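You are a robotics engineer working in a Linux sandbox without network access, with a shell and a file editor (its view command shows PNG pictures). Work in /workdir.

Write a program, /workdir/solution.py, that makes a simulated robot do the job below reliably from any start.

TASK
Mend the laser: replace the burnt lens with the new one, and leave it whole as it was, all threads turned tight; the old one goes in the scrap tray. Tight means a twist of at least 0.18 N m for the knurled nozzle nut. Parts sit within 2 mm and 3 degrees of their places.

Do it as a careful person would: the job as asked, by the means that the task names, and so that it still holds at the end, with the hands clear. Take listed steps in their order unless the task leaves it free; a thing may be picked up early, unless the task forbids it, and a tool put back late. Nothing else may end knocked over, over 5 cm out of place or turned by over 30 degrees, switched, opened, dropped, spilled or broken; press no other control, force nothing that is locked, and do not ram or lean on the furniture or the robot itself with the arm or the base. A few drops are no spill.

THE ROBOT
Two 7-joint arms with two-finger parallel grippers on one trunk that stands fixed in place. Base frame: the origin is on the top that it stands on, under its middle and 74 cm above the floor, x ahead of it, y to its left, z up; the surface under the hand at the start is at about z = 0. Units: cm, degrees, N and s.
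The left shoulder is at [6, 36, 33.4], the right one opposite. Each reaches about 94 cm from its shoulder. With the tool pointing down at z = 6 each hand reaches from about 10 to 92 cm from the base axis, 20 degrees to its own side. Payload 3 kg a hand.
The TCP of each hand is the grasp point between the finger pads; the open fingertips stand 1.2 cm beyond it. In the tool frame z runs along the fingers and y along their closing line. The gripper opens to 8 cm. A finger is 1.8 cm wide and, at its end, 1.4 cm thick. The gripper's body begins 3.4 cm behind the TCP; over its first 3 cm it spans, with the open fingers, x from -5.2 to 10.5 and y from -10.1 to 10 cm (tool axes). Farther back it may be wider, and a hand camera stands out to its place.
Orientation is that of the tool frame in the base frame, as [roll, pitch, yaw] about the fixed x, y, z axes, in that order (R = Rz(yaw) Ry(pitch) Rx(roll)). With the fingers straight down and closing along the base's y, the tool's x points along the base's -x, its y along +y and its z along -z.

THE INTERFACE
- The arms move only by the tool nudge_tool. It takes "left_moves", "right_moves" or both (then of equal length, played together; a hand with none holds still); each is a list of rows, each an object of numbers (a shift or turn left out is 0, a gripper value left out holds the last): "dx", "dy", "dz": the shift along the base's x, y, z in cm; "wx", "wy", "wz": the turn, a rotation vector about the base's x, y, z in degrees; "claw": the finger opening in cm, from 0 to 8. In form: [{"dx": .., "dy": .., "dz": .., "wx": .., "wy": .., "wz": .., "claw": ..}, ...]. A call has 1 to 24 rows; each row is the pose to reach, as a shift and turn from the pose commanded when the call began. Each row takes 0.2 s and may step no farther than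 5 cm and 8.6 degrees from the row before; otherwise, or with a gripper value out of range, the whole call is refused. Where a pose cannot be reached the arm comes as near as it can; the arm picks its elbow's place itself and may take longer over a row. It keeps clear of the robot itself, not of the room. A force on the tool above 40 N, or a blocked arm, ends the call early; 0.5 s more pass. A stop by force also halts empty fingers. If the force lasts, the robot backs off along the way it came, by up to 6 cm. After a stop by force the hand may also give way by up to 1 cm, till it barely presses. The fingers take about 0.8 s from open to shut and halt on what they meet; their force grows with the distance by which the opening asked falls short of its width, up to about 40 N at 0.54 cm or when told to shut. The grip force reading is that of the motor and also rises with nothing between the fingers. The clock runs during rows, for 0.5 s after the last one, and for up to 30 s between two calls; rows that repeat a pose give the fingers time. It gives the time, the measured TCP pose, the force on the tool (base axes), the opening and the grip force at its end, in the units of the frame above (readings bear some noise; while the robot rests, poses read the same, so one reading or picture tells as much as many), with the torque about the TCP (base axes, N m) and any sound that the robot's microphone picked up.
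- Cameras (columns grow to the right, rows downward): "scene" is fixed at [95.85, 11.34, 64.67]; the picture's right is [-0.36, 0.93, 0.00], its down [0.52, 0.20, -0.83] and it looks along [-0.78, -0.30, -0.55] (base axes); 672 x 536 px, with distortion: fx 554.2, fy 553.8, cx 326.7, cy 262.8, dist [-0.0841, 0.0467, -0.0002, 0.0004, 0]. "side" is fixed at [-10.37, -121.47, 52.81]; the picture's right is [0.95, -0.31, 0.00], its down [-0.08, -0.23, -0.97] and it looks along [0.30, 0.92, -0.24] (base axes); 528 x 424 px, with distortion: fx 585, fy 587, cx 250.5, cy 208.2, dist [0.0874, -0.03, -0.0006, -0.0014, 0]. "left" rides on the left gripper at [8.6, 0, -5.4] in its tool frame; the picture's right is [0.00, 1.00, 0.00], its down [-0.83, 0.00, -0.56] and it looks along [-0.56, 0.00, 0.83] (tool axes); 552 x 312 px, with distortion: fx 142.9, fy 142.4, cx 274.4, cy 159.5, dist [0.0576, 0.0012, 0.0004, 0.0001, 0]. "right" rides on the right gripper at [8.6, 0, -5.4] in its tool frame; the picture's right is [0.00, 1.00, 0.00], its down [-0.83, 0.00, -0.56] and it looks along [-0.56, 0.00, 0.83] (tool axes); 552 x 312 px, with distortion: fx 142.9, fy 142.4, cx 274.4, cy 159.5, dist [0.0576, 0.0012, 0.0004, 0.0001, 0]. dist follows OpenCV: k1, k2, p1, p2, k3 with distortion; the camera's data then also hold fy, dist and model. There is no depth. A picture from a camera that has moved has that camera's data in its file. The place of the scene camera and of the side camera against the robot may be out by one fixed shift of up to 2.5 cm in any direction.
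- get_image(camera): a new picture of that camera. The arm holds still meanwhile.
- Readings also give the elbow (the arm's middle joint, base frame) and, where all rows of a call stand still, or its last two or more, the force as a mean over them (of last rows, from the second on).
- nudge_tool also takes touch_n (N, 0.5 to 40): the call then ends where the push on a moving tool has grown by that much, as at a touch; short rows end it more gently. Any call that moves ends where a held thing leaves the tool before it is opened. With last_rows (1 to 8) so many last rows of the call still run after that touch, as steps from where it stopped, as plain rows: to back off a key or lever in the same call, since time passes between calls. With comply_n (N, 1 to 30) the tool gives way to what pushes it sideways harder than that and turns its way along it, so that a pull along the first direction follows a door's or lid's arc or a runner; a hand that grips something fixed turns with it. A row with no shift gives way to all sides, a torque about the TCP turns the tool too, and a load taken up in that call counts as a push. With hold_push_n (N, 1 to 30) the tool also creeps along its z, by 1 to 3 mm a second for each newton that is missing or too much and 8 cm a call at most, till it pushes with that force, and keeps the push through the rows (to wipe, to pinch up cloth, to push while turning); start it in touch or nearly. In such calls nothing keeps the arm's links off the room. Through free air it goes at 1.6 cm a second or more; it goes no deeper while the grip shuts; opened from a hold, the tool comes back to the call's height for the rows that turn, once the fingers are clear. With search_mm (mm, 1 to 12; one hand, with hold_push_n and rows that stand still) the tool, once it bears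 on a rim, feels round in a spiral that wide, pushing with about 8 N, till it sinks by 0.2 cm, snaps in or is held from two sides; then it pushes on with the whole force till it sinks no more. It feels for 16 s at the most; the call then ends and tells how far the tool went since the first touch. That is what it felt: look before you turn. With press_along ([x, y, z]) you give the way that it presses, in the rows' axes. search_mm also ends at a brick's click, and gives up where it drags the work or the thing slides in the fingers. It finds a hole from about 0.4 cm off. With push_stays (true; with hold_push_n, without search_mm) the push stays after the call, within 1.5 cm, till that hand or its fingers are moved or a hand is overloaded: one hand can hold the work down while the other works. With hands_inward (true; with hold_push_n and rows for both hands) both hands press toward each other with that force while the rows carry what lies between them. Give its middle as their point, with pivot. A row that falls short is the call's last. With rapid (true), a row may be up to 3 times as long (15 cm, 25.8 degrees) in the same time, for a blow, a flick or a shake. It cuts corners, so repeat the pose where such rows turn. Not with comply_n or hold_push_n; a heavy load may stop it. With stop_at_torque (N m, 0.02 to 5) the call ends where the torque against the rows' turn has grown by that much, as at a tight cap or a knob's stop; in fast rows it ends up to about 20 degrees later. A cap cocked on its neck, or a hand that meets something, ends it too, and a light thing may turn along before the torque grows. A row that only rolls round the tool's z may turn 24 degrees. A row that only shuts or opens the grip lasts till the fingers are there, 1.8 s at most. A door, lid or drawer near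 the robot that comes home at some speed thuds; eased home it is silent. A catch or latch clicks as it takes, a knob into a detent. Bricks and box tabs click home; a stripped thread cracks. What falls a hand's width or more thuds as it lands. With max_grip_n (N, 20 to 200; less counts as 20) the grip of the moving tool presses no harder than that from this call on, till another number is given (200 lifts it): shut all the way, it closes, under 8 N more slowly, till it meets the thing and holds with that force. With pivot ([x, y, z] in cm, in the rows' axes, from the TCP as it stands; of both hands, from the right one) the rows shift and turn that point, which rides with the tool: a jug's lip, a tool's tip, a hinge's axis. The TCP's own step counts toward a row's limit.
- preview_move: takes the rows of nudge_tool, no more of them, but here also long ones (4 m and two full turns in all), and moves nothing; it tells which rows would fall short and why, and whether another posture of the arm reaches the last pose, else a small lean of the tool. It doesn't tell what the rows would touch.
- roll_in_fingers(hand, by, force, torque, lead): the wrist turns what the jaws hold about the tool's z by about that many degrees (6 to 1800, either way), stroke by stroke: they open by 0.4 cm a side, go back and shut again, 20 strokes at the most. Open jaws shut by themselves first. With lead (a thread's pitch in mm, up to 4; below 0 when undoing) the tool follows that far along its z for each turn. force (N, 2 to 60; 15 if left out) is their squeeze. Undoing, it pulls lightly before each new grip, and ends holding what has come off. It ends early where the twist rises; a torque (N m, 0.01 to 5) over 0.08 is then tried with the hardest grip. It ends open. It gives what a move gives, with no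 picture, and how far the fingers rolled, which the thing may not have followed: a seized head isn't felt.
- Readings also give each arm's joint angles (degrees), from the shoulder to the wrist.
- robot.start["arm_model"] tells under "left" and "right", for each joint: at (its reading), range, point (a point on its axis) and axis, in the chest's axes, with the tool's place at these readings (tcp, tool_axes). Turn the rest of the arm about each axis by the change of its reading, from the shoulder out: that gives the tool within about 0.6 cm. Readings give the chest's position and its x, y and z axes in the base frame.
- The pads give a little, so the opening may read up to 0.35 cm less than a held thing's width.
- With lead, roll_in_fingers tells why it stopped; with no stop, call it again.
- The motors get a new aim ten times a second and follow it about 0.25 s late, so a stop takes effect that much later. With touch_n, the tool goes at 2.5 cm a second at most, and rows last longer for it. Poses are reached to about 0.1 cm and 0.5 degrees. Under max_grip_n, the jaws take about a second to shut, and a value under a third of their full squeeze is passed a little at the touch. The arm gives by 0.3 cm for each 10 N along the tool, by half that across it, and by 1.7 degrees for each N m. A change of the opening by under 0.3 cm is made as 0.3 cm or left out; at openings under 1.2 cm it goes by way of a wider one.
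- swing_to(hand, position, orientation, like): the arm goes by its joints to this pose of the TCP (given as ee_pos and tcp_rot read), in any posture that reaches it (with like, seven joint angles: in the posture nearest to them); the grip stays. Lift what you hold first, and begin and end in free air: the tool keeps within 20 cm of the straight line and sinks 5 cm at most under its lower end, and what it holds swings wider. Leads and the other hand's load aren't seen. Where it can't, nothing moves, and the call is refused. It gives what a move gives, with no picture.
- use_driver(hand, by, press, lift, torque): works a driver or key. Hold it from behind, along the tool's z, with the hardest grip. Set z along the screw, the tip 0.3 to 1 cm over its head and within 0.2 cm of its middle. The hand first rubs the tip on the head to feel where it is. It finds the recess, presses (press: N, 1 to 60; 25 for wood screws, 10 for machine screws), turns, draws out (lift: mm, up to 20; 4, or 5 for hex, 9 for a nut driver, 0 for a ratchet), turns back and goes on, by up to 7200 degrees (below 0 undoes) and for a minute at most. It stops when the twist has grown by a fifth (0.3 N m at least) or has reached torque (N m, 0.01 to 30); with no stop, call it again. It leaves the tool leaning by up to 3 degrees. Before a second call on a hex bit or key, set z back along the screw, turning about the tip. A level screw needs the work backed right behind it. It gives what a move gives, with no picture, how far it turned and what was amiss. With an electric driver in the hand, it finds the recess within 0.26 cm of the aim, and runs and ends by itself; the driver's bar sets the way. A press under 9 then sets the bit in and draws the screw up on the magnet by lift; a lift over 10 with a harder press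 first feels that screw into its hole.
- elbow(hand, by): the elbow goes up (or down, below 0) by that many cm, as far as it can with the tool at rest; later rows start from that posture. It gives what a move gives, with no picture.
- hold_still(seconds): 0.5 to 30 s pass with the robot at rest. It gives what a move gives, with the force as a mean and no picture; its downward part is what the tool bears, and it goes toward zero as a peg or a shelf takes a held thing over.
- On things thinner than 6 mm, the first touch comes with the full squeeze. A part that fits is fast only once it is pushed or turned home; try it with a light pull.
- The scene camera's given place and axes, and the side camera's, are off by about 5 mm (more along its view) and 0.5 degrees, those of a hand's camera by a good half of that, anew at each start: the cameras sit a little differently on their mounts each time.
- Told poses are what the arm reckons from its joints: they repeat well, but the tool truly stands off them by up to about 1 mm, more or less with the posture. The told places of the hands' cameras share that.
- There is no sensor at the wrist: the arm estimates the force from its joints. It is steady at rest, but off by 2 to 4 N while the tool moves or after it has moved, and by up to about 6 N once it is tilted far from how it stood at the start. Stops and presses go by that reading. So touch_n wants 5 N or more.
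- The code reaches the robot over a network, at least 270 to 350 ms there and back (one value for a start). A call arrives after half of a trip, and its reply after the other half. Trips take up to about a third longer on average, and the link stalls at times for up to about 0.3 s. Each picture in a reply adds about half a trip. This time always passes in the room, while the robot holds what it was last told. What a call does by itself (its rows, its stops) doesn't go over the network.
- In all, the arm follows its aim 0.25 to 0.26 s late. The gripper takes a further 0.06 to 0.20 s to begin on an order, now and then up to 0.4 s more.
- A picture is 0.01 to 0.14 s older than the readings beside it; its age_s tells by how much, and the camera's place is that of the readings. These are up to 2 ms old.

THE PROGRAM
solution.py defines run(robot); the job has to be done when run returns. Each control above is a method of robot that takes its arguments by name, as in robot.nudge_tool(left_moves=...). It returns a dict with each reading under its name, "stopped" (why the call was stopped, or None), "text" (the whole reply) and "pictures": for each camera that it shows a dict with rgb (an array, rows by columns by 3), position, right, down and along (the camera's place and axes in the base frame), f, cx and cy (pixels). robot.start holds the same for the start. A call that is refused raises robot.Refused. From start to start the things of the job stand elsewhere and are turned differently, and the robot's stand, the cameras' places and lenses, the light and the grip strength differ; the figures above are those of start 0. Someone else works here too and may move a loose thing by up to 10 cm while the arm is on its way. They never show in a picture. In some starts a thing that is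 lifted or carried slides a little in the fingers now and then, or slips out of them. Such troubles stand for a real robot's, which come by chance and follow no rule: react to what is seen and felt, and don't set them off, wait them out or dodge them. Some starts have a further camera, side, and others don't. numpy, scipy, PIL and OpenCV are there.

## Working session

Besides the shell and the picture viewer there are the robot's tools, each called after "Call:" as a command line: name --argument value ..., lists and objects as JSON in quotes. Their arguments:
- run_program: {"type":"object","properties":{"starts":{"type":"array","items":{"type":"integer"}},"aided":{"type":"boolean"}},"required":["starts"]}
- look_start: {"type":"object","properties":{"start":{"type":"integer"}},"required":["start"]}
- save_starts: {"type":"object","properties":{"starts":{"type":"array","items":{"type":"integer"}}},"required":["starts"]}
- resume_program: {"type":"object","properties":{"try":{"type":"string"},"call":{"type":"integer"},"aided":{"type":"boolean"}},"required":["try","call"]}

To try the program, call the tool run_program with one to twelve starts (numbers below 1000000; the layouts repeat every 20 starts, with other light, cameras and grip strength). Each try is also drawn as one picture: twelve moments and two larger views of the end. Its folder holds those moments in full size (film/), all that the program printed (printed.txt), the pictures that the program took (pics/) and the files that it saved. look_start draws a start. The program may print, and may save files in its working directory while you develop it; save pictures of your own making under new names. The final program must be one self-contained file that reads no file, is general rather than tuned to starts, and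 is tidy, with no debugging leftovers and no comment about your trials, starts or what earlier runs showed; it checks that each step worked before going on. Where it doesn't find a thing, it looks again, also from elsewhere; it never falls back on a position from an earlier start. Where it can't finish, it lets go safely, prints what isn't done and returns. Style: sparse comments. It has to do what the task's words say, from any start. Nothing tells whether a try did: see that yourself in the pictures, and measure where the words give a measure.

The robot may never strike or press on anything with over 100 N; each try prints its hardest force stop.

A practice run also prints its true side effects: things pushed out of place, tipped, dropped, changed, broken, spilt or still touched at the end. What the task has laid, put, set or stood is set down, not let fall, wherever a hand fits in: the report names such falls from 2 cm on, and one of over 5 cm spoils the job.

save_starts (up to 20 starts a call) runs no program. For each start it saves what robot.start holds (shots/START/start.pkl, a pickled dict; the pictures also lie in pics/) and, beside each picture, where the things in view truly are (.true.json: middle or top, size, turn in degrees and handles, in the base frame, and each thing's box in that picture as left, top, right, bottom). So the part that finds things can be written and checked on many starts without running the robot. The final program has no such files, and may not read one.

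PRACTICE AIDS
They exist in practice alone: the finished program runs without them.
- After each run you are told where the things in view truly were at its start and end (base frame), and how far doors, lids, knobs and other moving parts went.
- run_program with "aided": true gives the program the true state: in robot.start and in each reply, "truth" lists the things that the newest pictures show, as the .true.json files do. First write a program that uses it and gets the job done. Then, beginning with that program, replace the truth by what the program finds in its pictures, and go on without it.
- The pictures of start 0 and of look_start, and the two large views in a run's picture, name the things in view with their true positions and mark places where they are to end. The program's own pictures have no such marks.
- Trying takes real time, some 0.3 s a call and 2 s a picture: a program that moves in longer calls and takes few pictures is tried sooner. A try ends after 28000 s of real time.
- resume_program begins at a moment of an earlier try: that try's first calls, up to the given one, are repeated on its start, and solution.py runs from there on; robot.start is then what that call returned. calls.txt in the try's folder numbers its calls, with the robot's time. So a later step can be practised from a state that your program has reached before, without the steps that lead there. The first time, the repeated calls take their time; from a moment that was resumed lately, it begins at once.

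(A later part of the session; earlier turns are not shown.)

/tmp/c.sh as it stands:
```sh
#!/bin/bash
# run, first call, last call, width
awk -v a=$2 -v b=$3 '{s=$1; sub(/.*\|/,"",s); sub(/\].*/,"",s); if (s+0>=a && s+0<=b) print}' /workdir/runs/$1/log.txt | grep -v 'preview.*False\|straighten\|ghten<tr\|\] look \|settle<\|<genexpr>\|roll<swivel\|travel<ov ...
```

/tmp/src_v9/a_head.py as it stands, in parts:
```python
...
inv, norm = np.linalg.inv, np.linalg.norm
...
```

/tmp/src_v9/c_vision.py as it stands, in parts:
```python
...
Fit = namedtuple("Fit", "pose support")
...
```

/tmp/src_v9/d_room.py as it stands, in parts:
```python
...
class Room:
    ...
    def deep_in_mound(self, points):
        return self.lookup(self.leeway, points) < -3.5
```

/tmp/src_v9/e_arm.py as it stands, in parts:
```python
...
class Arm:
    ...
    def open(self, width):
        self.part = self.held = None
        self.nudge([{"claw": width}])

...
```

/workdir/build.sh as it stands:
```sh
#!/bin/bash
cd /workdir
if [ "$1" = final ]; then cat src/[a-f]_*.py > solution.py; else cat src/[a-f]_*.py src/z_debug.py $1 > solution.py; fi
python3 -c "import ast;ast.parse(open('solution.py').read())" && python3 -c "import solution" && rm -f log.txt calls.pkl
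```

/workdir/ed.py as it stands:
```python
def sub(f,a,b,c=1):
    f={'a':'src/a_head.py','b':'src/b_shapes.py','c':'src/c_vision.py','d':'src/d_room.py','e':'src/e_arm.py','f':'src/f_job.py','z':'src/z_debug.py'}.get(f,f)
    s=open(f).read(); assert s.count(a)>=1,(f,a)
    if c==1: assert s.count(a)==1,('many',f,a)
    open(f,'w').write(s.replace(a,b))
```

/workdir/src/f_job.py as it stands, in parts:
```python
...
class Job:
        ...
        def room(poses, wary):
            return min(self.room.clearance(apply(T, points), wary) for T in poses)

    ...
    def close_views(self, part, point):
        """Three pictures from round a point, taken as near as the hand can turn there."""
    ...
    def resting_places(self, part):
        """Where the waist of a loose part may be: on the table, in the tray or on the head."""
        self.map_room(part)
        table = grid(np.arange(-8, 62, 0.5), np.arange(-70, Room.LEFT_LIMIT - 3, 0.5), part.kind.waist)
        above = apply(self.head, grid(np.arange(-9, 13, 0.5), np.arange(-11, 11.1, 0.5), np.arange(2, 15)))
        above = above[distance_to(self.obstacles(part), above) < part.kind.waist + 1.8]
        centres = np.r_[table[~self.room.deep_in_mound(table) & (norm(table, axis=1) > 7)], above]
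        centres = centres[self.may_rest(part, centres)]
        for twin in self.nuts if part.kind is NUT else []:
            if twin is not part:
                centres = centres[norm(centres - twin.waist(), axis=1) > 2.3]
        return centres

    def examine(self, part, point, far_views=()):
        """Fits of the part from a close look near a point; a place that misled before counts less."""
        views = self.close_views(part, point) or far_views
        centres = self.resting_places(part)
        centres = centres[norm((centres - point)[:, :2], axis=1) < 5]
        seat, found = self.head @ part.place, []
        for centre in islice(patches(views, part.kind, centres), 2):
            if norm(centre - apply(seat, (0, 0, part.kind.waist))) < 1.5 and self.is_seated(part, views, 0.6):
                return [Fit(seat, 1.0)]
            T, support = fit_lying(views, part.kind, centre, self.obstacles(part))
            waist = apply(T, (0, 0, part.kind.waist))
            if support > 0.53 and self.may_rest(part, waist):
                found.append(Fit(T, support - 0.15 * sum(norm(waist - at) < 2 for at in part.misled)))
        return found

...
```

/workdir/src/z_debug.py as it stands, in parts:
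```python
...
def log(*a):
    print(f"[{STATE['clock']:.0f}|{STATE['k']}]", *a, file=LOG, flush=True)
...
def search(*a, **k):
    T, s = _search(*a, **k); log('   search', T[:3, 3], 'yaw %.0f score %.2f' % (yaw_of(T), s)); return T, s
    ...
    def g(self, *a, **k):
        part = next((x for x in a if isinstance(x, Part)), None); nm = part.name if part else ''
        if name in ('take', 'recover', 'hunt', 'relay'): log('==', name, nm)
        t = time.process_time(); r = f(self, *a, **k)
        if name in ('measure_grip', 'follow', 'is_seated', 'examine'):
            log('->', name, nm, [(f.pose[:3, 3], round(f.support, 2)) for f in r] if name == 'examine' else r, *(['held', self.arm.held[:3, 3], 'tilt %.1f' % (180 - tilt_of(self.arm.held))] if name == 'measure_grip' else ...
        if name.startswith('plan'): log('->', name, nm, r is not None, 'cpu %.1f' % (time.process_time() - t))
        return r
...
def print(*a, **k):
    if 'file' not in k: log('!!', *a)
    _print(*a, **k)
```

View /workdir/v/m.png

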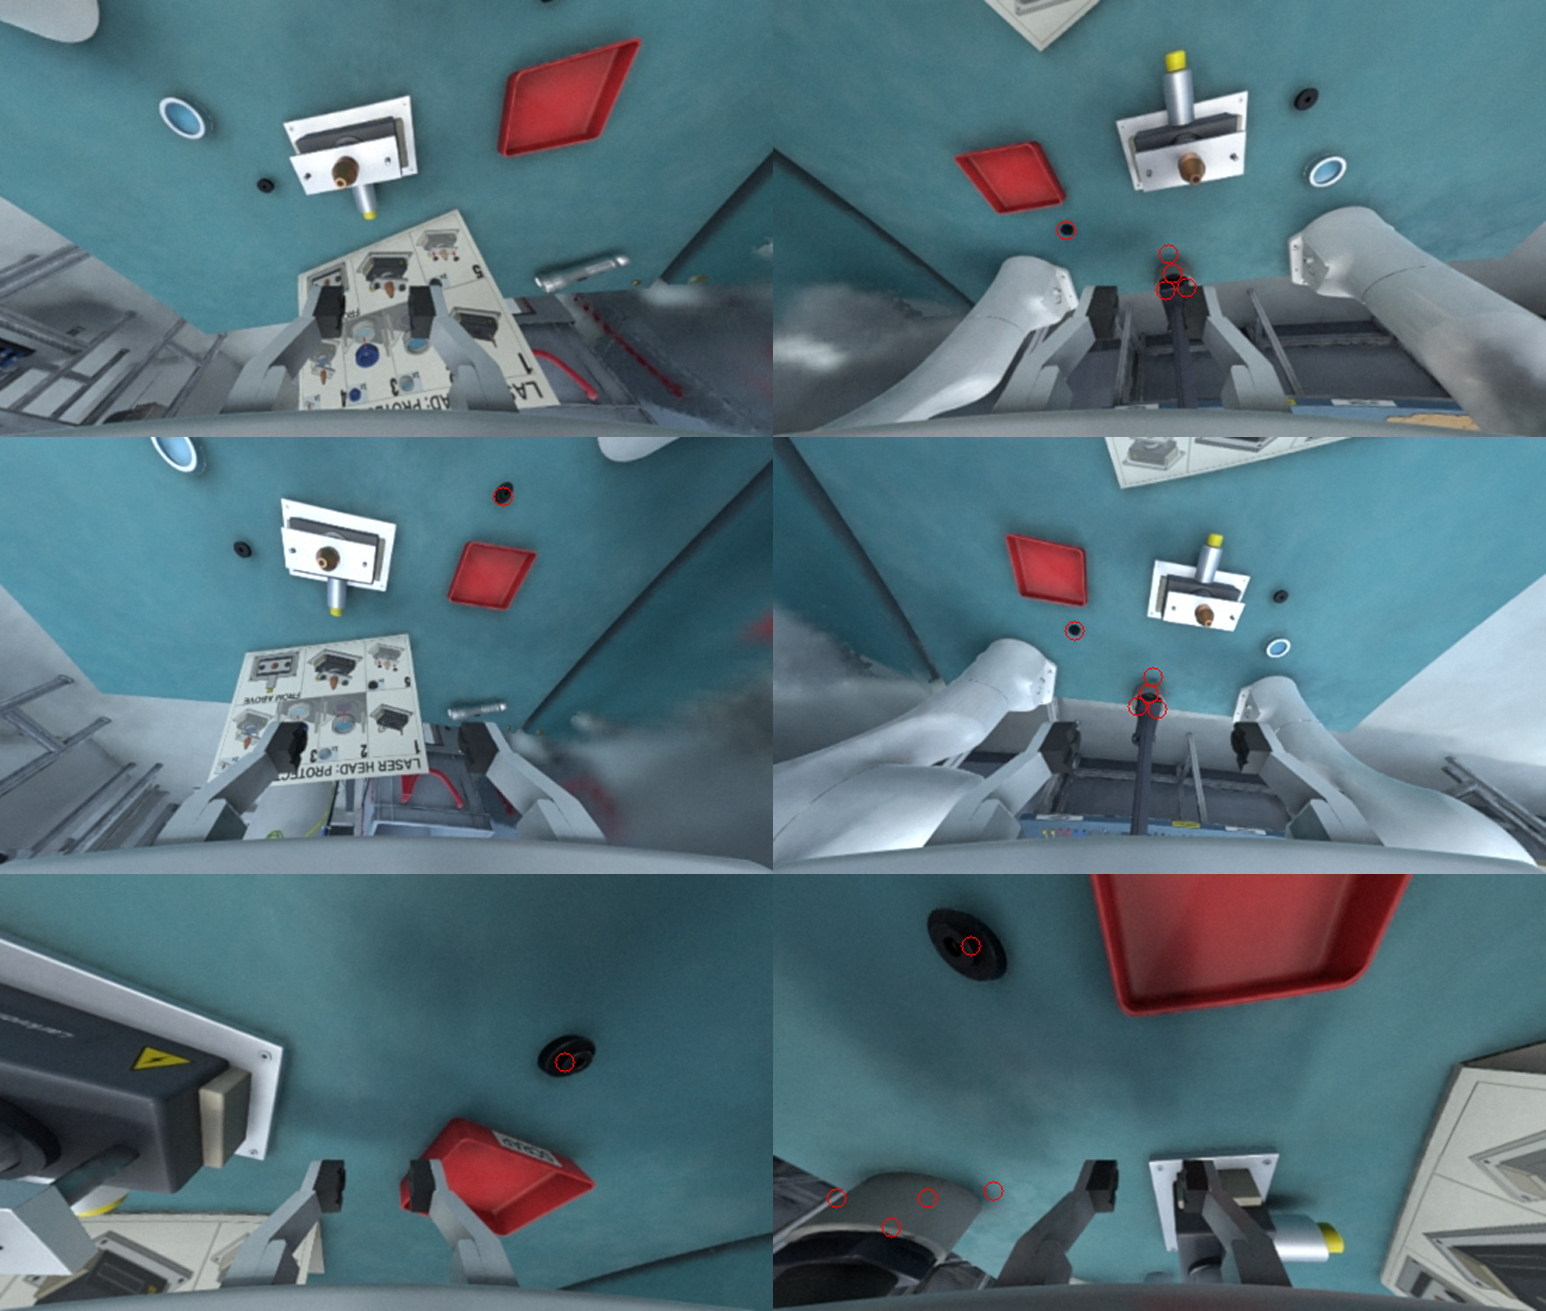

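```bash
cd /workdir && cat > /tmp/e2.py <<'EOF'
exec(open('ed.py').read())
sub('f','''        """Fits of the part from a close look near a point; a place that misled before counts less."""
        views = self.close_views(part, point) or far_views
''','''        """Fits of the part near a point. Those from afar, or where it was sought in vain, count less."""
        views = self.close_views(part, point) or far_views
''')
sub('f','''                found.append(Fit(T, support - 0.15 * sum(norm(waist - at) < 2 for at in part.misled)))
''','''                support = 0.54 if views is far_views else support
                found.append(Fit(T, support - 0.15 * sum(norm(waist - at) < 2.5 for at in part.misled)))
''')
sub('f','''        centres = np.r_[table[~self.room.deep_in_mound(table) & (norm(table, axis=1) > 7)], above]
''','''        by_the_post = norm(table + (4, 0, 0), axis=1) < 11
        centres = np.r_[table[~self.room.deep_in_mound(table) & ~by_the_post], above]
''')
EOF
python3 /tmp/e2.py && awk 'length>110' src/[a-f]*.py; ./build.sh x12.py; /tmp/c.sh 048_start810 262 300 170 | head -50; grep -n "\] look " runs/048_start810/log.txt | sed -n 33,42p | cut -c1-120; sed -n 272,284p runs/048_start810/calls.txt
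```

```text
[262] l move<travel<install [35.79 1.5 13.96] yaw -100.2 tilt 0.1 F [0.6, 0.0, -0.2] w 0.0 row 4: the held thing left the tool 
[262] !! Trying again: the pressure ring slipped.
[262] == recover pressure ring
[263] l open<recover<persist [35.79 1.5 13.95] yaw -100.2 tilt 0.1 F [0.8, -0.1, -0.3] w 5.83 
[264] l recover<persist<run [35.79 1.51 18.02] yaw -100.2 tilt 0.1 F [0.6, 0.2, -2.7] w 5.83 
[264] == hunt pressure ring
[272] l move<travel<close_views [37.33 2.43 20.32] yaw -76.9 tilt 0.2 F [-1.0, -0.3, 2.0] w 5.83 
[273] l move<travel<close_views [39.17 3.55 9.79] yaw 30.9 tilt 0.0 F [-0.4, -0.3, 0.8] w 5.83 
[279] lying [38.98 3.62 1.26] -> [38.93 3.61 0.98] tilt 7 support 0.91
[279] -> examine pressure ring True [38.82 3.6 0.14] [([39.1, 3.7, 1.0], -91.0, 6)]
[279] == take pressure ring
[279] -> plan_pick pressure ring False cpu 3.8
[279] -> plan_pick pressure ring False cpu 4.7
[280] l move<travel<withdraw [52.1 13.26 28.96] yaw -108.9 tilt 0.2 F [-0.4, -1.0, -0.8] w 5.83 
[281] l move<travel<withdraw [62. 27.97 47.96] yaw -8.3 tilt 0.4 F [0.8, -0.7, -0.7] w 5.83 
[281] -> plan_pick pressure ring False cpu 3.7
[281] -> plan_pick pressure ring False cpu 4.5
[281] !! Stopped: there is no clear way to the pressure ring. Not done: fit the pressure ring; fit the gas nozzle; fit the nozzle nut; fit the nozzle nut; check the nuts
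[282] r open<let_go<run [ 18.93 -81.95 38. ] yaw -74.1 tilt 0.2 F [0.0, -1.1, 0.2] w 6.62 
[283] r let_go<run<<module> [ 18.91 -81.97 41.99] yaw -74.1 tilt 0.2 F [-1.3, -1.1, 0.0] w 6.62 
[284] r move<travel<withdraw [ 19.03 -81.99 38.02] yaw -74.1 tilt 0.2 F [-0.7, -0.2, -0.4] w 6.62 
321:[592|270] look 33 look<overviews<seek lag [ 0.   -0.01 -0.02]
325:[602|274] look 34 look<close_views<examine lag [-0.01 -0.01  0.01]
327:[604|276] look 35 look<close_views<examine lag [ 0.    0.02 -0.01]
330:[608|279] look 36 look<close_views<examine lag [ 0.03 -0.03 -0.04]
272 592.4 s get_image
273 593.7 s preview_move
274 597.7 s nudge_tool
275 601.7 s nudge_tool
276 602.1 s get_image
277 604.3 s nudge_tool
278 604.6 s get_image
279 606.8 s nudge_tool
280 608.5 s swing_to
281 608.8 s get_image
282 623.8 s nudge_tool
283 627.6 s nudge_tool
284 633.5 s nudge_tool
```

Call:
resume_program --try "runs/048_start811" --call 116 --aided true

```text
start 811: the program ran to its end; ended at 572 s after 147 calls; force stops 0; side effects: none; picture: runs/050_start811/film.png
truly, at the start (base frame, cm): lens middle [22.3, -29.3, 1.0], turned -81.0 degrees; gas nozzle middle [31.0, -6.0, 12.0], turned -90.0 degrees; knurled nozzle nut middle [31.0, -0.5, 10.6], turned -90.0 degrees; knurled nozzle nut middle [31.0, -11.5, 10.6], turned -90.0 degrees; burnt lens middle [31.0, -6.0, 6.9], turned -90.0 degrees; scrap tray top [31.0, 24.0, 0.4], turned -90.0 degrees; leaflet middle [61.6, -6.1, 13.3], turned -73.0 degrees; scrap tray middle [31.0, 24.0, 1.4], turned -90.0 degrees; torch middle [68.0, 38.0, 2.2], turned -70.0 degrees
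truly, at the end (base frame, cm): lens middle [22.3, -29.3, 1.0], turned -81.0 degrees; gas nozzle middle [31.0, -6.0, 12.0], turned -90.0 degrees; knurled nozzle nut middle [16.5, 6.2, 0.8], turned -154.0 degrees; knurled nozzle nut middle [34.1, -23.9, 0.8], turned -50.0 degrees; burnt lens middle [31.0, -6.0, 6.9], turned -90.0 degrees; scrap tray top [31.0, 24.0, 0.4], turned -90.0 degrees
step done
```

```bash
cd /workdir && /tmp/c.sh 050_start811 0 200 150 | grep -v "move<travel\|open<" | cut -c1-150;  echo "048_start810 36 7" > v/resume.txt
```

```text
[0] == hunt nozzle nut
[14] lying [34.41 -2.08 8.22] -> [33.66 -1.74 7.89] tilt 62 support 0.52
[14] lying [38.07 -3.01 2.86] -> [37.01 -3.03 1.28] tilt 90 support 0.41
[14] -> examine nozzle nut [] [30.84 -0.54 9.8 ] [([18.5, 20.9, 0.8], 179.0, 180), ([34.1, -23.9, 0.8], -50.0, 0)]
[23] lying [18.5 20.25 1.1 ] -> [18.25 20.83 0.81] tilt 180 support 0.62
[23] -> examine nozzle nut [(array([18.25, 20.83, 1.62]), np.float64(0.62))] [30.84 -0.54 9.8 ] [([18.5, 20.9, 0.8], 179.0, 180), ([34.1, -23.9, 0.8],
[35] lying [54.7 -5.8 1.1] -> [55.74 -5.85 1.1 ] tilt 44 support 0.35
[35] -> examine nozzle nut [] [30.84 -0.54 9.8 ] [([18.5, 20.9, 0.8], 179.0, 180), ([34.1, -23.9, 0.8], -50.0, 0)]
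[47] lying [12.1 42.7 1.1] -> [12.59 41.04 1.1 ] tilt 44 support 0.10
[47] -> examine nozzle nut [] [30.84 -0.54 9.8 ] [([18.5, 20.9, 0.8], 179.0, 180), ([34.1, -23.9, 0.8], -50.0, 0)]
[47] == take nozzle nut
[48] -> plan_pick nozzle nut True cpu 0.5
[52] l move<descend_onto<pick_up [19.02 19.91 4.39] yaw 130.1 tilt 22.4 F [-0.4, -1.2, -1.6] w 4.1 ['left hand out of reach, approached as far as the 
[53] l move<descend_onto<pick_up [18.45 20.56 2.2 ] yaw 130.0 tilt 22.0 F [0.4, -0.3, 0.0] w 4.1 
[54] l move<descend_onto<pick_up [18.39 20.7 1.65] yaw 130.0 tilt 22.0 F [-2.8, -2.0, 1.2] w 4.1 
[56] l close<grip<pick_up [18.36 20.62 1.61] yaw 130.0 tilt 22.0 F [-2.9, -2.4, 0.5] w 2.43 
[57] l move<pick_up<take [18.44 20.62 4.67] yaw 129.7 tilt 21.8 F [-1.6, 0.5, -3.5] w 2.43 
[67] -> plan_spot nozzle nut False cpu 1.7
[68] -> plan_spot nozzle nut True cpu 0.5
[81] l move<set_down<park [46.91 33.84 3.53] yaw -10.3 tilt 44.0 F [0.2, -2.0, 0.2] w 2.43 
[82] l lower<set_down<park [46.91 33.78 2.01] yaw -10.3 tilt 44.1 F [0.6, 0.4, 0.4] w 2.43 row 12: touch 
[84] l move<set_down<park [46.87 33.8 6.51] yaw -10.3 tilt 44.0 F [-1.1, -2.0, -1.2] w 4.12 
[92] lying [44.5 34.25 1.1 ] -> [44.39 34.09 0.81] tilt 180 support 0.79
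[92] -> examine nozzle nut [(array([44.39, 34.09, 1.62]), np.float64(0.79))] [47.01 33.76 1.81] [([44.5, 34.1, 0.8], 35.0, 180), ([34.1, -23.9, 0.8], 
[92] == take nozzle nut
[97] -> plan_pick nozzle nut True cpu 1.9
[107] r move<descend_onto<pick_up [44.02 34.05 2.23] yaw 0.2 tilt 21.9 F [0.8, 0.4, -0.1] w 4.1 
[108] r move<descend_onto<pick_up [44.15 34.12 1.63] yaw -0.3 tilt 22.2 F [0.8, 0.6, 0.2] w 4.1 
[110] r close<grip<pick_up [44.15 34.14 1.73] yaw 0.3 tilt 21.8 F [0.6, 0.7, 0.4] w 2.45 
[111] r move<pick_up<take [44.14 34.1 4.7 ] yaw 0.3 tilt 21.7 F [-0.2, -0.3, -1.1] w 2.45 
[112] -> plan_spot nozzle nut True cpu 0.7
[119] r move<set_down<park [16.19 5.17 4.07] yaw 80.2 tilt 61.7 F [1.7, -0.5, -1.2] w 2.41 
[120] r lower<set_down<park [16.21 5.22 2.48] yaw 80.1 tilt 62.1 F [2.7, -0.2, 1.4] w 2.41 row 13: touch 
[122] r move<set_down<park [16.2 5.14 7.01] yaw 80.1 tilt 62.1 F [1.6, 0.8, -0.4] w 4.12 
[137] lying [16.33 6.33 1.1 ] -> [16.36 6.2 0.81] tilt 0 support 0.86
[137] -> examine nozzle nut [(array([16.36, 6.2 , -0. ]), np.float64(0.86))] [16.2 5.14 2.24] [([16.5, 6.2, 0.8], -154.0, 0), ([34.1, -23.9, 0.8], -50
[137] !! step done
[139] r let_go<run<<module> [20.83 4.07 12.98] yaw -125.2 tilt 0.1 F [0.4, 0.7, -0.5] w 4.83 
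```

Call:
resume_program --try "runs/048_start810" --call 281 --aided true

```text
start 810: the program ran to its end; ended at 756 s after 71 calls; force stops 0; side effects: none; picture: runs/051_start810/film.png
truly, at the start (base frame, cm): lens middle [29.7, -19.2, 1.0], turned 51.0 degrees; pressure ring middle [31.0, -1.0, 8.1], turned -90.0 degrees; gas nozzle middle [31.0, -1.0, 12.0], turned -90.0 degrees; knurled nozzle nut middle [31.0, 4.5, 10.6], turned -90.0 degrees; knurled nozzle nut middle [31.0, -6.5, 10.6], turned -90.0 degrees; burnt lens middle [31.0, -1.0, 6.9], turned -90.0 degrees; scrap tray top [31.0, 29.0, 0.4], turned -90.0 degrees; leaflet middle [62.7, -13.4, 13.3], turned -96.0 degrees; torch middle [68.0, 43.0, 2.2], turned -70.0 degrees; scrap tray middle [31.0, 29.0, 1.4], turned -90.0 degrees
truly, at the end (base frame, cm): lens middle [31.0, -0.9, 7.0], turned -153.0 degrees; pressure ring middle [31.0, -0.9, 8.2], turned -102.0 degrees; gas nozzle middle [18.1, -8.2, 3.0], turned -107.0 degrees; knurled nozzle nut middle [40.1, 14.0, 0.8], turned -9.0 degrees; knurled nozzle nut middle [40.2, -22.0, 0.8], turned 9.0 degrees; burnt lens middle [31.1, 29.0, 1.4], turned -134.0 degrees; scrap tray top [31.0, 29.0, 0.4], turned -90.0 degrees
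step done
```

```bash
cd /workdir && /tmp/c.sh 051_start810 0 200 170 | grep -v "move<travel\|open<" | cut -c1-170
```

```text
[0] == hunt pressure ring
[18] lying [38.98 3.62 1.26] -> [38.92 3.6 0.97] tilt 7 support 0.89
[18] lying [42.5 3.5 1.15] -> [39.49 3.69 0.85] tilt 180 support 0.26
[18] -> examine pressure ring [(array([38.81, 3.6 , 0.13]), np.float64(0.89))] [35.79 1.5 0. ] [([39.1, 3.7, 1.0], -91.0, 6)]
[18] == take pressure ring
[19] -> plan_pick pressure ring True cpu 3.6
[19] -> plan_pick pressure ring True cpu 4.2
[23] l move<descend_onto<pick_up [40.49 5.19 2.66] yaw -131.5 tilt 21.8 F [0.8, 0.0, -0.3] w 6.75 
[24] l move<descend_onto<pick_up [40.33 5.16 2.45] yaw -131.5 tilt 21.8 F [0.5, 0.6, 0.3] w 6.75 row 5: touch 
[27] l close<grip<pick_up [40.36 5.05 2.09] yaw -131.5 tilt 22.2 F [3.0, -0.3, 2.0] w 4.54 
[28] l move<pick_up<take [40.19 5.07 4.95] yaw -131.6 tilt 22.2 F [0.4, 0.0, -4.8] w 4.43 
[29] -> plan_spot pressure ring True cpu 0.7
[33] l move<set_down<park [47.4 21.41 3.75] yaw -131.3 tilt 22.2 F [0.6, 0.7, -0.9] w 4.43 
[34] l lower<set_down<park [47.47 21.49 1.87] yaw -131.6 tilt 22.3 F [0.5, -0.6, 1.7] w 4.4 row 15: touch 
[36] l move<set_down<park [47.41 21.41 6.31] yaw -131.6 tilt 22.3 F [1.3, 0.0, -2.3] w 6.7 
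[48] lying [45.75 19.75 1.15] -> [45.78 19.62 0.85] tilt 0 support 0.86
[48] lying [49.5 19.5 1.15] -> [46.93 19.46 0.85] tilt 0 support 0.25
[48] -> examine pressure ring [(array([45.78, 19.62, 0. ]), np.float64(0.86))] [45.9 20.06 -0.09] [([45.9, 19.7, 0.9], -102.0, 0)]
[48] == take pressure ring
[49] -> plan_pick pressure ring True cpu 0.7
[51] -> follow pressure ring True [45.75 19.59 -0. ] [([45.9, 19.7, 0.9], -102.0, 0)]
[52] l move<descend_onto<pick_up [45.78 19.55 2.56] yaw -90.0 tilt 0.2 F [0.5, 0.5, 1.0] w 6.7 
[53] l move<descend_onto<pick_up [45.76 19.65 1.98] yaw -89.5 tilt 0.3 F [0.0, -0.6, 1.0] w 6.7 
[55] l close<grip<pick_up [45.76 19.57 2.02] yaw -89.9 tilt 0.2 F [1.2, 0.2, 0.9] w 5.0 
[56] l move<pick_up<take [45.68 19.58 5.01] yaw -89.9 tilt 0.2 F [1.3, -0.6, -1.9] w 5.0 
[60] fit fit_from<measure_grip<install at [30.74 -1.23 9.63] d [-0.16 -0.02 0.06] [ 0.08 -0.41 0. ] support 0.88
[60] -> measure_grip pressure ring None held [ 0.02 -0.02 1.98] tilt 0.1 [([30.9, -1.0, 10.5], -102.0, 0)]
[62] l lower<install<refit [30.85 -1.02 9.32] yaw -89.8 tilt 0.4 F [0.7, -0.3, 2.1] w 5.0 row 9: touch 
[64] l move<install<refit [30.86 -1. 12.22] yaw -89.8 tilt 0.3 F [-0.4, -0.8, -1.8] w 6.18 
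[65] fit is_seated<install<refit at [30.83 -1.1 7.18] d [-0.02 -0.08 -0.12] [-0.61 0.37 -0. ] support 0.93
[65] -> is_seated pressure ring True [30.86 -1.02 7.3 ] [([31.0, -0.9, 8.2], -102.0, 0)]
[65] !! step done
[67] l let_go<run<<module> [30.87 -1.03 16.18] yaw -89.8 tilt 0.3 F [0.2, 0.4, -2.1] w 6.89 
```

```bash
cd /workdir && ./build.sh
```

```text
(no output)
```

Call:
run_program --starts '[900,901,902,903,904,905,906,907,908,909,910,911]' --aided true

```text
start 900: the program ran to its end; ended at 855 s after 402 calls; force stops 0; side effects: none; picture: runs/052_start900/film.png
truly, at the start (base frame, cm): lens middle [15.6, -23.1, 1.0], turned -178.0 degrees; pressure ring middle [31.0, -11.0, 8.1], turned -90.0 degrees; gas nozzle middle [31.0, -11.0, 12.0], turned -90.0 degrees; knurled nozzle nut middle [31.0, -5.5, 10.6], turned -90.0 degrees; knurled nozzle nut middle [31.0, -16.5, 10.6], turned -90.0 degrees; burnt lens middle [31.0, -11.0, 6.9], turned -90.0 degrees; scrap tray top [31.0, 19.0, 0.4], turned -90.0 degrees; leaflet middle [62.3, -4.1, 13.3], turned -93.0 degrees; scrap tray middle [31.0, 19.0, 1.4], turned -90.0 degrees
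truly, at the end (base frame, cm): lens middle [31.0, -11.0, 6.9], turned -138.0 degrees; pressure ring middle [31.0, -11.0, 8.1], turned -80.0 degrees; gas nozzle middle [31.0, -10.9, 12.0], turned -90.0 degrees; knurled nozzle nut middle [31.0, -5.5, 10.6], turned -3.0 degrees; knurled nozzle nut middle [31.0, -16.5, 10.6], turned 2.0 degrees; burnt lens middle [31.0, 19.1, 1.4], turned -133.0 degrees; scrap tray top [31.0, 19.0, 0.4], turned -90.0 degrees
The lens is replaced and the head is whole and tight.

start 901: the program ran to its end; ended at 857 s after 404 calls; force stops 0; side effects: none; picture: runs/052_start901/film.png
truly, at the start (base frame, cm): lens middle [24.2, -30.3, 1.0], turned 108.0 degrees; pressure ring middle [26.0, -6.0, 8.1], turned -90.0 degrees; gas nozzle middle [26.0, -6.0, 12.0], turned -90.0 degrees; knurled nozzle nut middle [26.0, -0.5, 10.6], turned -90.0 degrees; knurled nozzle nut middle [26.0, -11.5, 10.6], turned -90.0 degrees; burnt lens middle [26.0, -6.0, 6.9], turned -90.0 degrees; leaflet middle [56.1, -13.8, 13.3], turned -74.0 degrees; torch middle [63.0, 38.0, 2.2], turned -70.0 degrees
truly, at the end (base frame, cm): lens middle [26.0, -6.0, 6.9], turned 108.0 degrees; pressure ring middle [26.0, -6.1, 8.1], turned -90.0 degrees; gas nozzle middle [26.0, -6.0, 12.0], turned -90.0 degrees; knurled nozzle nut middle [26.0, -0.5, 10.6], turned 69.0 degrees; knurled nozzle nut middle [26.0, -11.5, 10.6], turned 55.0 degrees; burnt lens middle [26.0, 24.1, 1.4], turned -135.0 degrees; scrap tray top [26.0, 24.0, 0.4], turned -90.0 degrees
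The lens is replaced and the head is whole and tight.

start 902: the program ran to its end; ended at 885 s after 396 calls; force stops 0; side effects: none; picture: runs/052_start902/film.png
truly, at the start (base frame, cm): lens middle [29.9, -28.3, 1.0], turned -42.0 degrees; pressure ring middle [26.0, -6.0, 8.1], turned -90.0 degrees; gas nozzle middle [26.0, -6.0, 12.0], turned -90.0 degrees; knurled nozzle nut middle [26.0, -0.5, 10.6], turned -90.0 degrees; knurled nozzle nut middle [26.0, -11.5, 10.6], turned -90.0 degrees; burnt lens middle [26.0, -6.0, 6.9], turned -90.0 degrees; scrap tray top [26.0, 24.0, 0.4], turned -90.0 degrees; leaflet middle [56.7, -4.0, 13.3], turned -106.0 degrees; torch middle [63.0, 38.0, 2.2], turned -70.0 degrees
truly, at the end (base frame, cm): lens middle [26.0, -6.0, 6.9], turned -41.0 degrees; pressure ring middle [26.0, -5.9, 8.1], turned -90.0 degrees; gas nozzle middle [26.0, -5.9, 12.0], turned -90.0 degrees; knurled nozzle nut middle [26.0, -0.5, 10.6], turned 35.0 degrees; knurled nozzle nut middle [26.0, -11.5, 10.6], turned -170.0 degrees; burnt lens middle [26.0, 24.0, 1.4], turned -45.0 degrees; scrap tray top [26.0, 24.0, 0.4], turned -90.0 degrees
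The lens is replaced and the head is whole and tight.

start 903: the program ran to its end; ended at 902 s after 428 calls; force stops 0; side effects: none; picture: runs/052_start903/film.png
truly, at the start (base frame, cm): lens middle [14.4, -8.7, 1.0], turned 91.0 degrees; pressure ring middle [26.0, -6.0, 8.1], turned -90.0 degrees; gas nozzle middle [26.0, -6.0, 12.0], turned -90.0 degrees; knurled nozzle nut middle [26.0, -0.5, 10.6], turned -90.0 degrees; knurled nozzle nut middle [26.0, -11.5, 10.6], turned -90.0 degrees; burnt lens middle [26.0, -6.0, 6.9], turned -90.0 degrees; scrap tray top [26.0, 24.0, 0.4], turned -90.0 degrees; leaflet middle [55.4, -10.3, 13.3], turned -106.0 degrees; torch middle [63.0, 38.0, 2.2], turned -70.0 degrees; scrap tray middle [26.0, 24.0, 1.4], turned -90.0 degrees
truly, at the end (base frame, cm): lens middle [25.9, -6.0, 6.9], turned -101.0 degrees; pressure ring middle [26.0, -6.1, 8.1], turned -90.0 degrees; gas nozzle middle [26.0, -6.0, 12.0], turned -90.0 degrees; knurled nozzle nut middle [26.0, -0.5, 10.6], turned 173.0 degrees; knurled nozzle nut middle [26.0, -11.5, 10.6], turned -17.0 degrees; burnt lens middle [26.2, 24.0, 1.4], turned -44.0 degrees; scrap tray top [26.0, 24.0, 0.4], turned -90.0 degrees
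The lens is replaced and the head is whole and tight.

start 904: the program ran to its end; ended at 1114 s after 541 calls; force stops 0; side effects: none; picture: runs/052_start904/film.png
truly, at the start (base frame, cm): lens middle [4.7, -20.3, 1.0], turned 161.0 degrees; pressure ring middle [21.0, -11.0, 8.1], turned -90.0 degrees; gas nozzle middle [21.0, -11.0, 12.0], turned -90.0 degrees; knurled nozzle nut middle [21.0, -5.5, 10.6], turned -90.0 degrees; knurled nozzle nut middle [21.0, -16.5, 10.6], turned -90.0 degrees; burnt lens middle [21.0, -11.0, 6.9], turned -90.0 degrees; scrap tray top [21.0, 19.0, 0.4], turned -90.0 degrees; leaflet middle [52.7, 0.3, 13.3], turned -102.0 degrees; torch middle [58.0, 33.0, 2.2], turned -70.0 degrees
truly, at the end (base frame, cm): lens middle [21.0, -11.0, 6.9], turned -162.0 degrees; pressure ring middle [21.0, -11.0, 8.1], turned -90.0 degrees; gas nozzle middle [20.9, -11.0, 12.0], turned -90.0 degrees; knurled nozzle nut middle [21.0, -5.5, 10.6], turned 87.0 degrees; knurled nozzle nut middle [21.0, -16.5, 10.6], turned 83.0 degrees; burnt lens middle [21.1, 19.1, 1.4], turned -114.0 degrees; scrap tray top [21.0, 19.0, 0.4], turned -90.0 degrees
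The lens is replaced and the head is whole and tight.

start 905: the program ran to its end; ended at 858 s after 389 calls; force stops 0; side effects: none; picture: runs/052_start905/film.png
truly, at the start (base frame, cm): lens middle [26.5, -20.1, 1.0], turned 138.0 degrees; pressure ring middle [26.0, -1.0, 8.1], turned -90.0 degrees; gas nozzle middle [26.0, -1.0, 12.0], turned -90.0 degrees; knurled nozzle nut middle [26.0, 4.5, 10.6], turned -90.0 degrees; knurled nozzle nut middle [26.0, -6.5, 10.6], turned -90.0 degrees; burnt lens middle [26.0, -1.0, 6.9], turned -90.0 degrees; scrap tray top [26.0, 29.0, 0.4], turned -90.0 degrees; leaflet middle [55.1, -5.6, 13.3], turned -100.0 degrees
truly, at the end (base frame, cm): lens middle [26.0, -1.0, 6.9], turned -82.0 degrees; pressure ring middle [26.0, -1.0, 8.1], turned -79.0 degrees; gas nozzle middle [26.0, -1.0, 12.0], turned -90.0 degrees; knurled nozzle nut middle [26.0, 4.5, 10.6], turned 86.0 degrees; knurled nozzle nut middle [26.0, -6.5, 10.6], turned 4.0 degrees; burnt lens middle [25.8, 28.9, 1.4], turned -134.0 degrees; scrap tray top [26.0, 29.0, 0.4], turned -90.0 degrees
The lens is replaced and the head is whole and tight.

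start 906: the program ran to its end; ended at 895 s after 415 calls; force stops 0; side effects: none; picture: runs/052_start906/film.png
truly, at the start (base frame, cm): lens middle [14.9, -9.1, 1.0], turned 19.0 degrees; pressure ring middle [31.0, -11.0, 8.1], turned -90.0 degrees; gas nozzle middle [31.0, -11.0, 12.0], turned -90.0 degrees; knurled nozzle nut middle [31.0, -5.5, 10.6], turned -90.0 degrees; knurled nozzle nut middle [31.0, -16.5, 10.6], turned -90.0 degrees; burnt lens middle [31.0, -11.0, 6.9], turned -90.0 degrees; scrap tray top [31.0, 19.0, 0.4], turned -90.0 degrees; leaflet middle [57.0, -10.6, 13.3], turned -97.0 degrees
truly, at the end (base frame, cm): lens middle [31.0, -10.9, 6.9], turned 70.0 degrees; pressure ring middle [31.1, -10.9, 8.1], turned -100.0 degrees; gas nozzle middle [30.9, -11.0, 12.0], turned -90.0 degrees; knurled nozzle nut middle [31.0, -5.5, 10.6], turned 52.0 degrees; knurled nozzle nut middle [31.0, -16.5, 10.6], turned 86.0 degrees; burnt lens middle [31.1, 18.9, 1.4], turned -134.0 degrees; scrap tray top [31.0, 19.0, 0.4], turned -90.0 degrees
The lens is replaced and the head is whole and tight.

start 907: the program ran to its end; ended at 985 s after 464 calls; force stops 0; side effects: none; picture: runs/052_start907/film.png
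truly, at the start (base frame, cm): lens middle [21.5, -19.0, 1.0], turned -141.0 degrees; pressure ring middle [31.0, -1.0, 8.1], turned -90.0 degrees; gas nozzle middle [31.0, -1.0, 12.0], turned -90.0 degrees; knurled nozzle nut middle [31.0, 4.5, 10.6], turned -90.0 degrees; knurled nozzle nut middle [31.0, -6.5, 10.6], turned -90.0 degrees; burnt lens middle [31.0, -1.0, 6.9], turned -90.0 degrees; scrap tray top [31.0, 29.0, 0.4], turned -90.0 degrees; leaflet middle [56.2, -1.1, 13.3], turned -81.0 degrees; torch middle [68.0, 43.0, 2.2], turned -70.0 degrees
truly, at the end (base frame, cm): lens middle [31.0, -0.9, 6.9], turned -125.0 degrees; pressure ring middle [31.0, -1.0, 8.1], turned -99.0 degrees; gas nozzle middle [31.0, -1.0, 12.0], turned -90.0 degrees; knurled nozzle nut middle [31.0, 4.5, 10.6], turned 19.0 degrees; knurled nozzle nut middle [31.0, -6.5, 10.6], turned 75.0 degrees; burnt lens middle [31.0, 29.1, 1.4], turned -46.0 degrees; scrap tray top [31.0, 29.0, 0.4], turned -90.0 degrees
Trying again: the new lens slipped.
Trying again: the gas nozzle shifted in the fingers.
Trying again: the gas nozzle slipped.
The lens is replaced and the head is whole and tight.

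start 908: the program ran to its end; ended at 854 s after 413 calls; force stops 0; side effects: none; picture: runs/052_start908/film.png
truly, at the start (base frame, cm): lens middle [23.0, -11.5, 1.0], turned -13.0 degrees; gas nozzle middle [31.0, 4.0, 12.0], turned -90.0 degrees; knurled nozzle nut middle [31.0, 9.5, 10.6], turned -90.0 degrees; knurled nozzle nut middle [31.0, -1.5, 10.6], turned -90.0 degrees; burnt lens middle [31.0, 4.0, 6.9], turned -90.0 degrees; scrap tray top [31.0, 34.0, 0.4], turned -90.0 degrees; leaflet middle [53.8, 4.0, 13.3], turned -84.0 degrees; torch middle [68.0, 48.0, 2.2], turned -70.0 degrees; scrap tray middle [31.0, 34.0, 1.4], turned -90.0 degrees
truly, at the end (base frame, cm): lens middle [31.0, 4.0, 6.9], turned -13.0 degrees; pressure ring middle [31.0, 4.1, 8.1], turned -70.0 degrees; gas nozzle middle [31.0, 4.0, 12.0], turned -90.0 degrees; knurled nozzle nut middle [31.0, 9.5, 10.6], turned -13.0 degrees; knurled nozzle nut middle [31.0, -1.5, 10.6], turned 151.0 degrees; burnt lens middle [30.8, 34.3, 1.4], turned 71.0 degrees; scrap tray top [31.0, 34.1, 0.4], turned -90.0 degrees
Trying again: the burnt lens slipped.
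The lens is replaced and the head is whole and tight.

start 909: the program ran to its end; ended at 932 s after 431 calls; force stops 0; side effects: none; picture: runs/052_start909/film.png
truly, at the start (base frame, cm): lens middle [35.2, -19.2, 1.0], turned -6.0 degrees; pressure ring middle [26.0, -6.0, 8.1], turned -90.0 degrees; gas nozzle middle [26.0, -6.0, 12.0], turned -90.0 degrees; knurled nozzle nut middle [26.0, -0.5, 10.6], turned -90.0 degrees; knurled nozzle nut middle [26.0, -11.5, 10.6], turned -90.0 degrees; burnt lens middle [26.0, -6.0, 6.9], turned -90.0 degrees; scrap tray top [26.0, 24.0, 0.4], turned -90.0 degrees; leaflet middle [53.1, 4.9, 13.3], turned -86.0 degrees
truly, at the end (base frame, cm): lens middle [26.0, -6.0, 6.9], turned 124.0 degrees; pressure ring middle [26.0, -6.0, 8.1], turned -91.0 degrees; gas nozzle middle [26.0, -6.0, 12.0], turned -89.0 degrees; knurled nozzle nut middle [26.0, -0.5, 10.6], turned 166.0 degrees; knurled nozzle nut middle [26.0, -11.5, 10.6], turned 36.0 degrees; burnt lens middle [25.9, 24.1, 1.4], turned -134.0 degrees; scrap tray top [26.0, 24.0, 0.4], turned -90.0 degrees
Trying again: the gas nozzle slipped.
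Trying again: the nozzle nut slipped.
The lens is replaced and the head is whole and tight.

start 910: the program ran to its end; ended at 987 s after 466 calls; force stops 0; side effects: none; picture: runs/052_start910/film.png
truly, at the start (base frame, cm): lens middle [29.7, -19.2, 1.0], turned 51.0 degrees; pressure ring middle [31.0, -1.0, 8.1], turned -90.0 degrees; gas nozzle middle [31.0, -1.0, 12.0], turned -90.0 degrees; knurled nozzle nut middle [31.0, 4.5, 10.6], turned -90.0 degrees; knurled nozzle nut middle [31.0, -6.5, 10.6], turned -90.0 degrees; burnt lens middle [31.0, -1.0, 6.9], turned -90.0 degrees; scrap tray top [31.0, 29.0, 0.4], turned -90.0 degrees; leaflet middle [62.7, -13.4, 13.3], turned -96.0 degrees; scrap tray middle [31.0, 29.0, 1.4], turned -90.0 degrees; torch middle [68.0, 43.0, 2.2], turned -70.0 degrees
truly, at the end (base frame, cm): lens middle [31.0, -0.9, 6.9], turned 56.0 degrees; pressure ring middle [31.1, -0.9, 8.1], turned -127.0 degrees; gas nozzle middle [31.1, -1.0, 12.0], turned -90.0 degrees; knurled nozzle nut middle [31.0, 4.5, 10.6], turned 112.0 degrees; knurled nozzle nut middle [31.0, -6.5, 10.6], turned 11.0 degrees; burnt lens middle [31.0, 29.1, 1.4], turned -134.0 degrees; scrap tray top [31.0, 29.0, 0.4], turned -90.0 degrees
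Trying again: the pressure ring slipped.
Trying again: the gas nozzle shifted in the fingers.
Trying again: the gas nozzle slipped.
The lens is replaced and the head is whole and tight.

start 911: the program ran to its end; ended at 887 s after 420 calls; force stops 0; side effects: none; picture: runs/052_start911/film.png
truly, at the start (base frame, cm): lens middle [22.3, -29.3, 1.0], turned -81.0 degrees; pressure ring middle [31.0, -6.0, 8.1], turned -90.0 degrees; gas nozzle middle [31.0, -6.0, 12.0], turned -90.0 degrees; knurled nozzle nut middle [31.0, -0.5, 10.6], turned -90.0 degrees; knurled nozzle nut middle [31.0, -11.5, 10.6], turned -90.0 degrees; burnt lens middle [31.0, -6.0, 6.9], turned -90.0 degrees; scrap tray top [31.0, 24.0, 0.4], turned -90.0 degrees; leaflet middle [61.6, -6.1, 13.3], turned -73.0 degrees; scrap tray middle [31.0, 24.0, 1.4], turned -90.0 degrees; torch middle [68.0, 38.0, 2.2], turned -70.0 degrees
truly, at the end (base frame, cm): lens middle [31.0, -6.0, 6.9], turned -130.0 degrees; pressure ring middle [31.0, -6.1, 8.1], turned -100.0 degrees; gas nozzle middle [31.0, -6.0, 12.0], turned -90.0 degrees; knurled nozzle nut middle [31.0, -0.5, 10.6], turned 0.0 degrees; knurled nozzle nut middle [31.0, -11.5, 10.6], turned 56.0 degrees; burnt lens middle [31.0, 23.9, 1.4], turned -134.0 degrees; scrap tray top [31.0, 24.0, 0.4], turned -90.0 degrees
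The lens is replaced and the head is whole and tight.
```

```bash
cd /workdir && for r in runs/052_*; do echo -n "$(basename $r): "; python3 - $r <<'EOF'
import sys,re,numpy as np
L=open(sys.argv[1]+'/log.txt').read().split('\n')
groups=[];cur=[];idle=[]
for l in L:
    m=re.search(r' Tz (-?[0-9.]+)',l)
    if not m: continue
    if 'stroke<tighten' in l: cur.append(float(m.group(1)))
    elif 'screw_on' in l and ('stroke<screw_on' in l or 'regrip<screw_on' in l): idle.append(float(m.group(1)))
    elif 'open<tighten' in l: groups.append((cur,np.median(idle[-12:]))); cur=[]
print(' | '.join('n=%d top3 %s idle %.2f'%(len(g),np.round(sorted(g[-7:])[-3:],2),i) for g,i in groups))
EOF
done; grep -h "!!" runs/052_*/log.txt | sort | cut -d']' -f2 | sort | uniq -c
```

```text
052_start900: n=12 top3 [0.17 0.26 0.4 ] idle -0.04 | n=12 top3 [0.17 0.18 0.3 ] idle -0.03 | n=5 top3 [0.18 0.23 0.3 ] idle -0.03
052_start901: n=13 top3 [0.19 0.31 0.43] idle -0.02 | n=12 top3 [0.41 0.46 0.47] idle 0.01 | n=3 top3 [0.19 0.24 0.29] idle 0.01
052_start902: n=14 top3 [0.2  0.26 0.32] idle -0.04 | n=15 top3 [0.22 0.37 0.43] idle -0.05 | n=4 top3 [0.21 0.24 0.38] idle -0.05
052_start903: n=12 top3 [0.32 0.33 0.52] idle 0.08 | n=12 top3 [0.28 0.36 0.49] idle 0.08 | n=5 top3 [0.36 0.41 0.44] idle 0.08
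052_start904: n=16 top3 [0.4  0.48 0.48] idle 0.15 | n=13 top3 [0.36 0.48 0.54] idle 0.13 | n=9 top3 [0.39 0.39 0.42] idle 0.13
052_start905: n=12 top3 [0.23 0.3  0.36] idle -0.01 | n=13 top3 [0.26 0.36 0.37] idle 0.01 | n=5 top3 [0.26 0.28 0.37] idle 0.01
052_start906: n=15 top3 [0.39 0.41 0.49] idle 0.14 | n=14 top3 [0.29 0.31 0.45] idle 0.08 | n=9 top3 [0.39 0.41 0.44] idle 0.08
052_start907: n=16 top3 [0.24 0.27 0.32] idle 0.04 | n=12 top3 [0.27 0.27 0.43] idle 0.06 | n=10 top3 [0.28 0.3  0.38] idle 0.06
052_start908: n=10 top3 [0.29 0.31 0.6 ] idle 0.07 | n=12 top3 [0.35 0.36 0.42] idle 0.11 | n=5 top3 [0.36 0.5  0.51] idle 0.11
052_start909: n=13 top3 [0.32 0.35 0.45] idle 0.11 | n=12 top3 [0.4  0.43 0.43] idle 0.20 | n=3 top3 [0.32 0.36 0.51] idle 0.20
052_start910: n=14 top3 [0.25 0.28 0.33] idle 0.01 | n=16 top3 [0.24 0.25 0.4 ] idle 0.04 | n=5 top3 [0.33 0.35 0.38] idle 0.04
052_start911: n=15 top3 [0.26 0.38 0.49] idle 0.04 | n=22 top3 [0.27 0.32 0.42] idle 0.04 | n=5 top3 [0.24 0.27 0.51] idle 0.04
     12  !! The lens is replaced and the head is whole and tight.
      1  !! Trying again: the burnt lens slipped.
      2  !! Trying again: the gas nozzle shifted in the fingers.
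      3  !! Trying again: the gas nozzle slipped.
      1  !! Trying again: the new lens slipped.
      1  !! Trying again: the nozzle nut slipped.
      1  !! Trying again: the pressure ring slipped.
```

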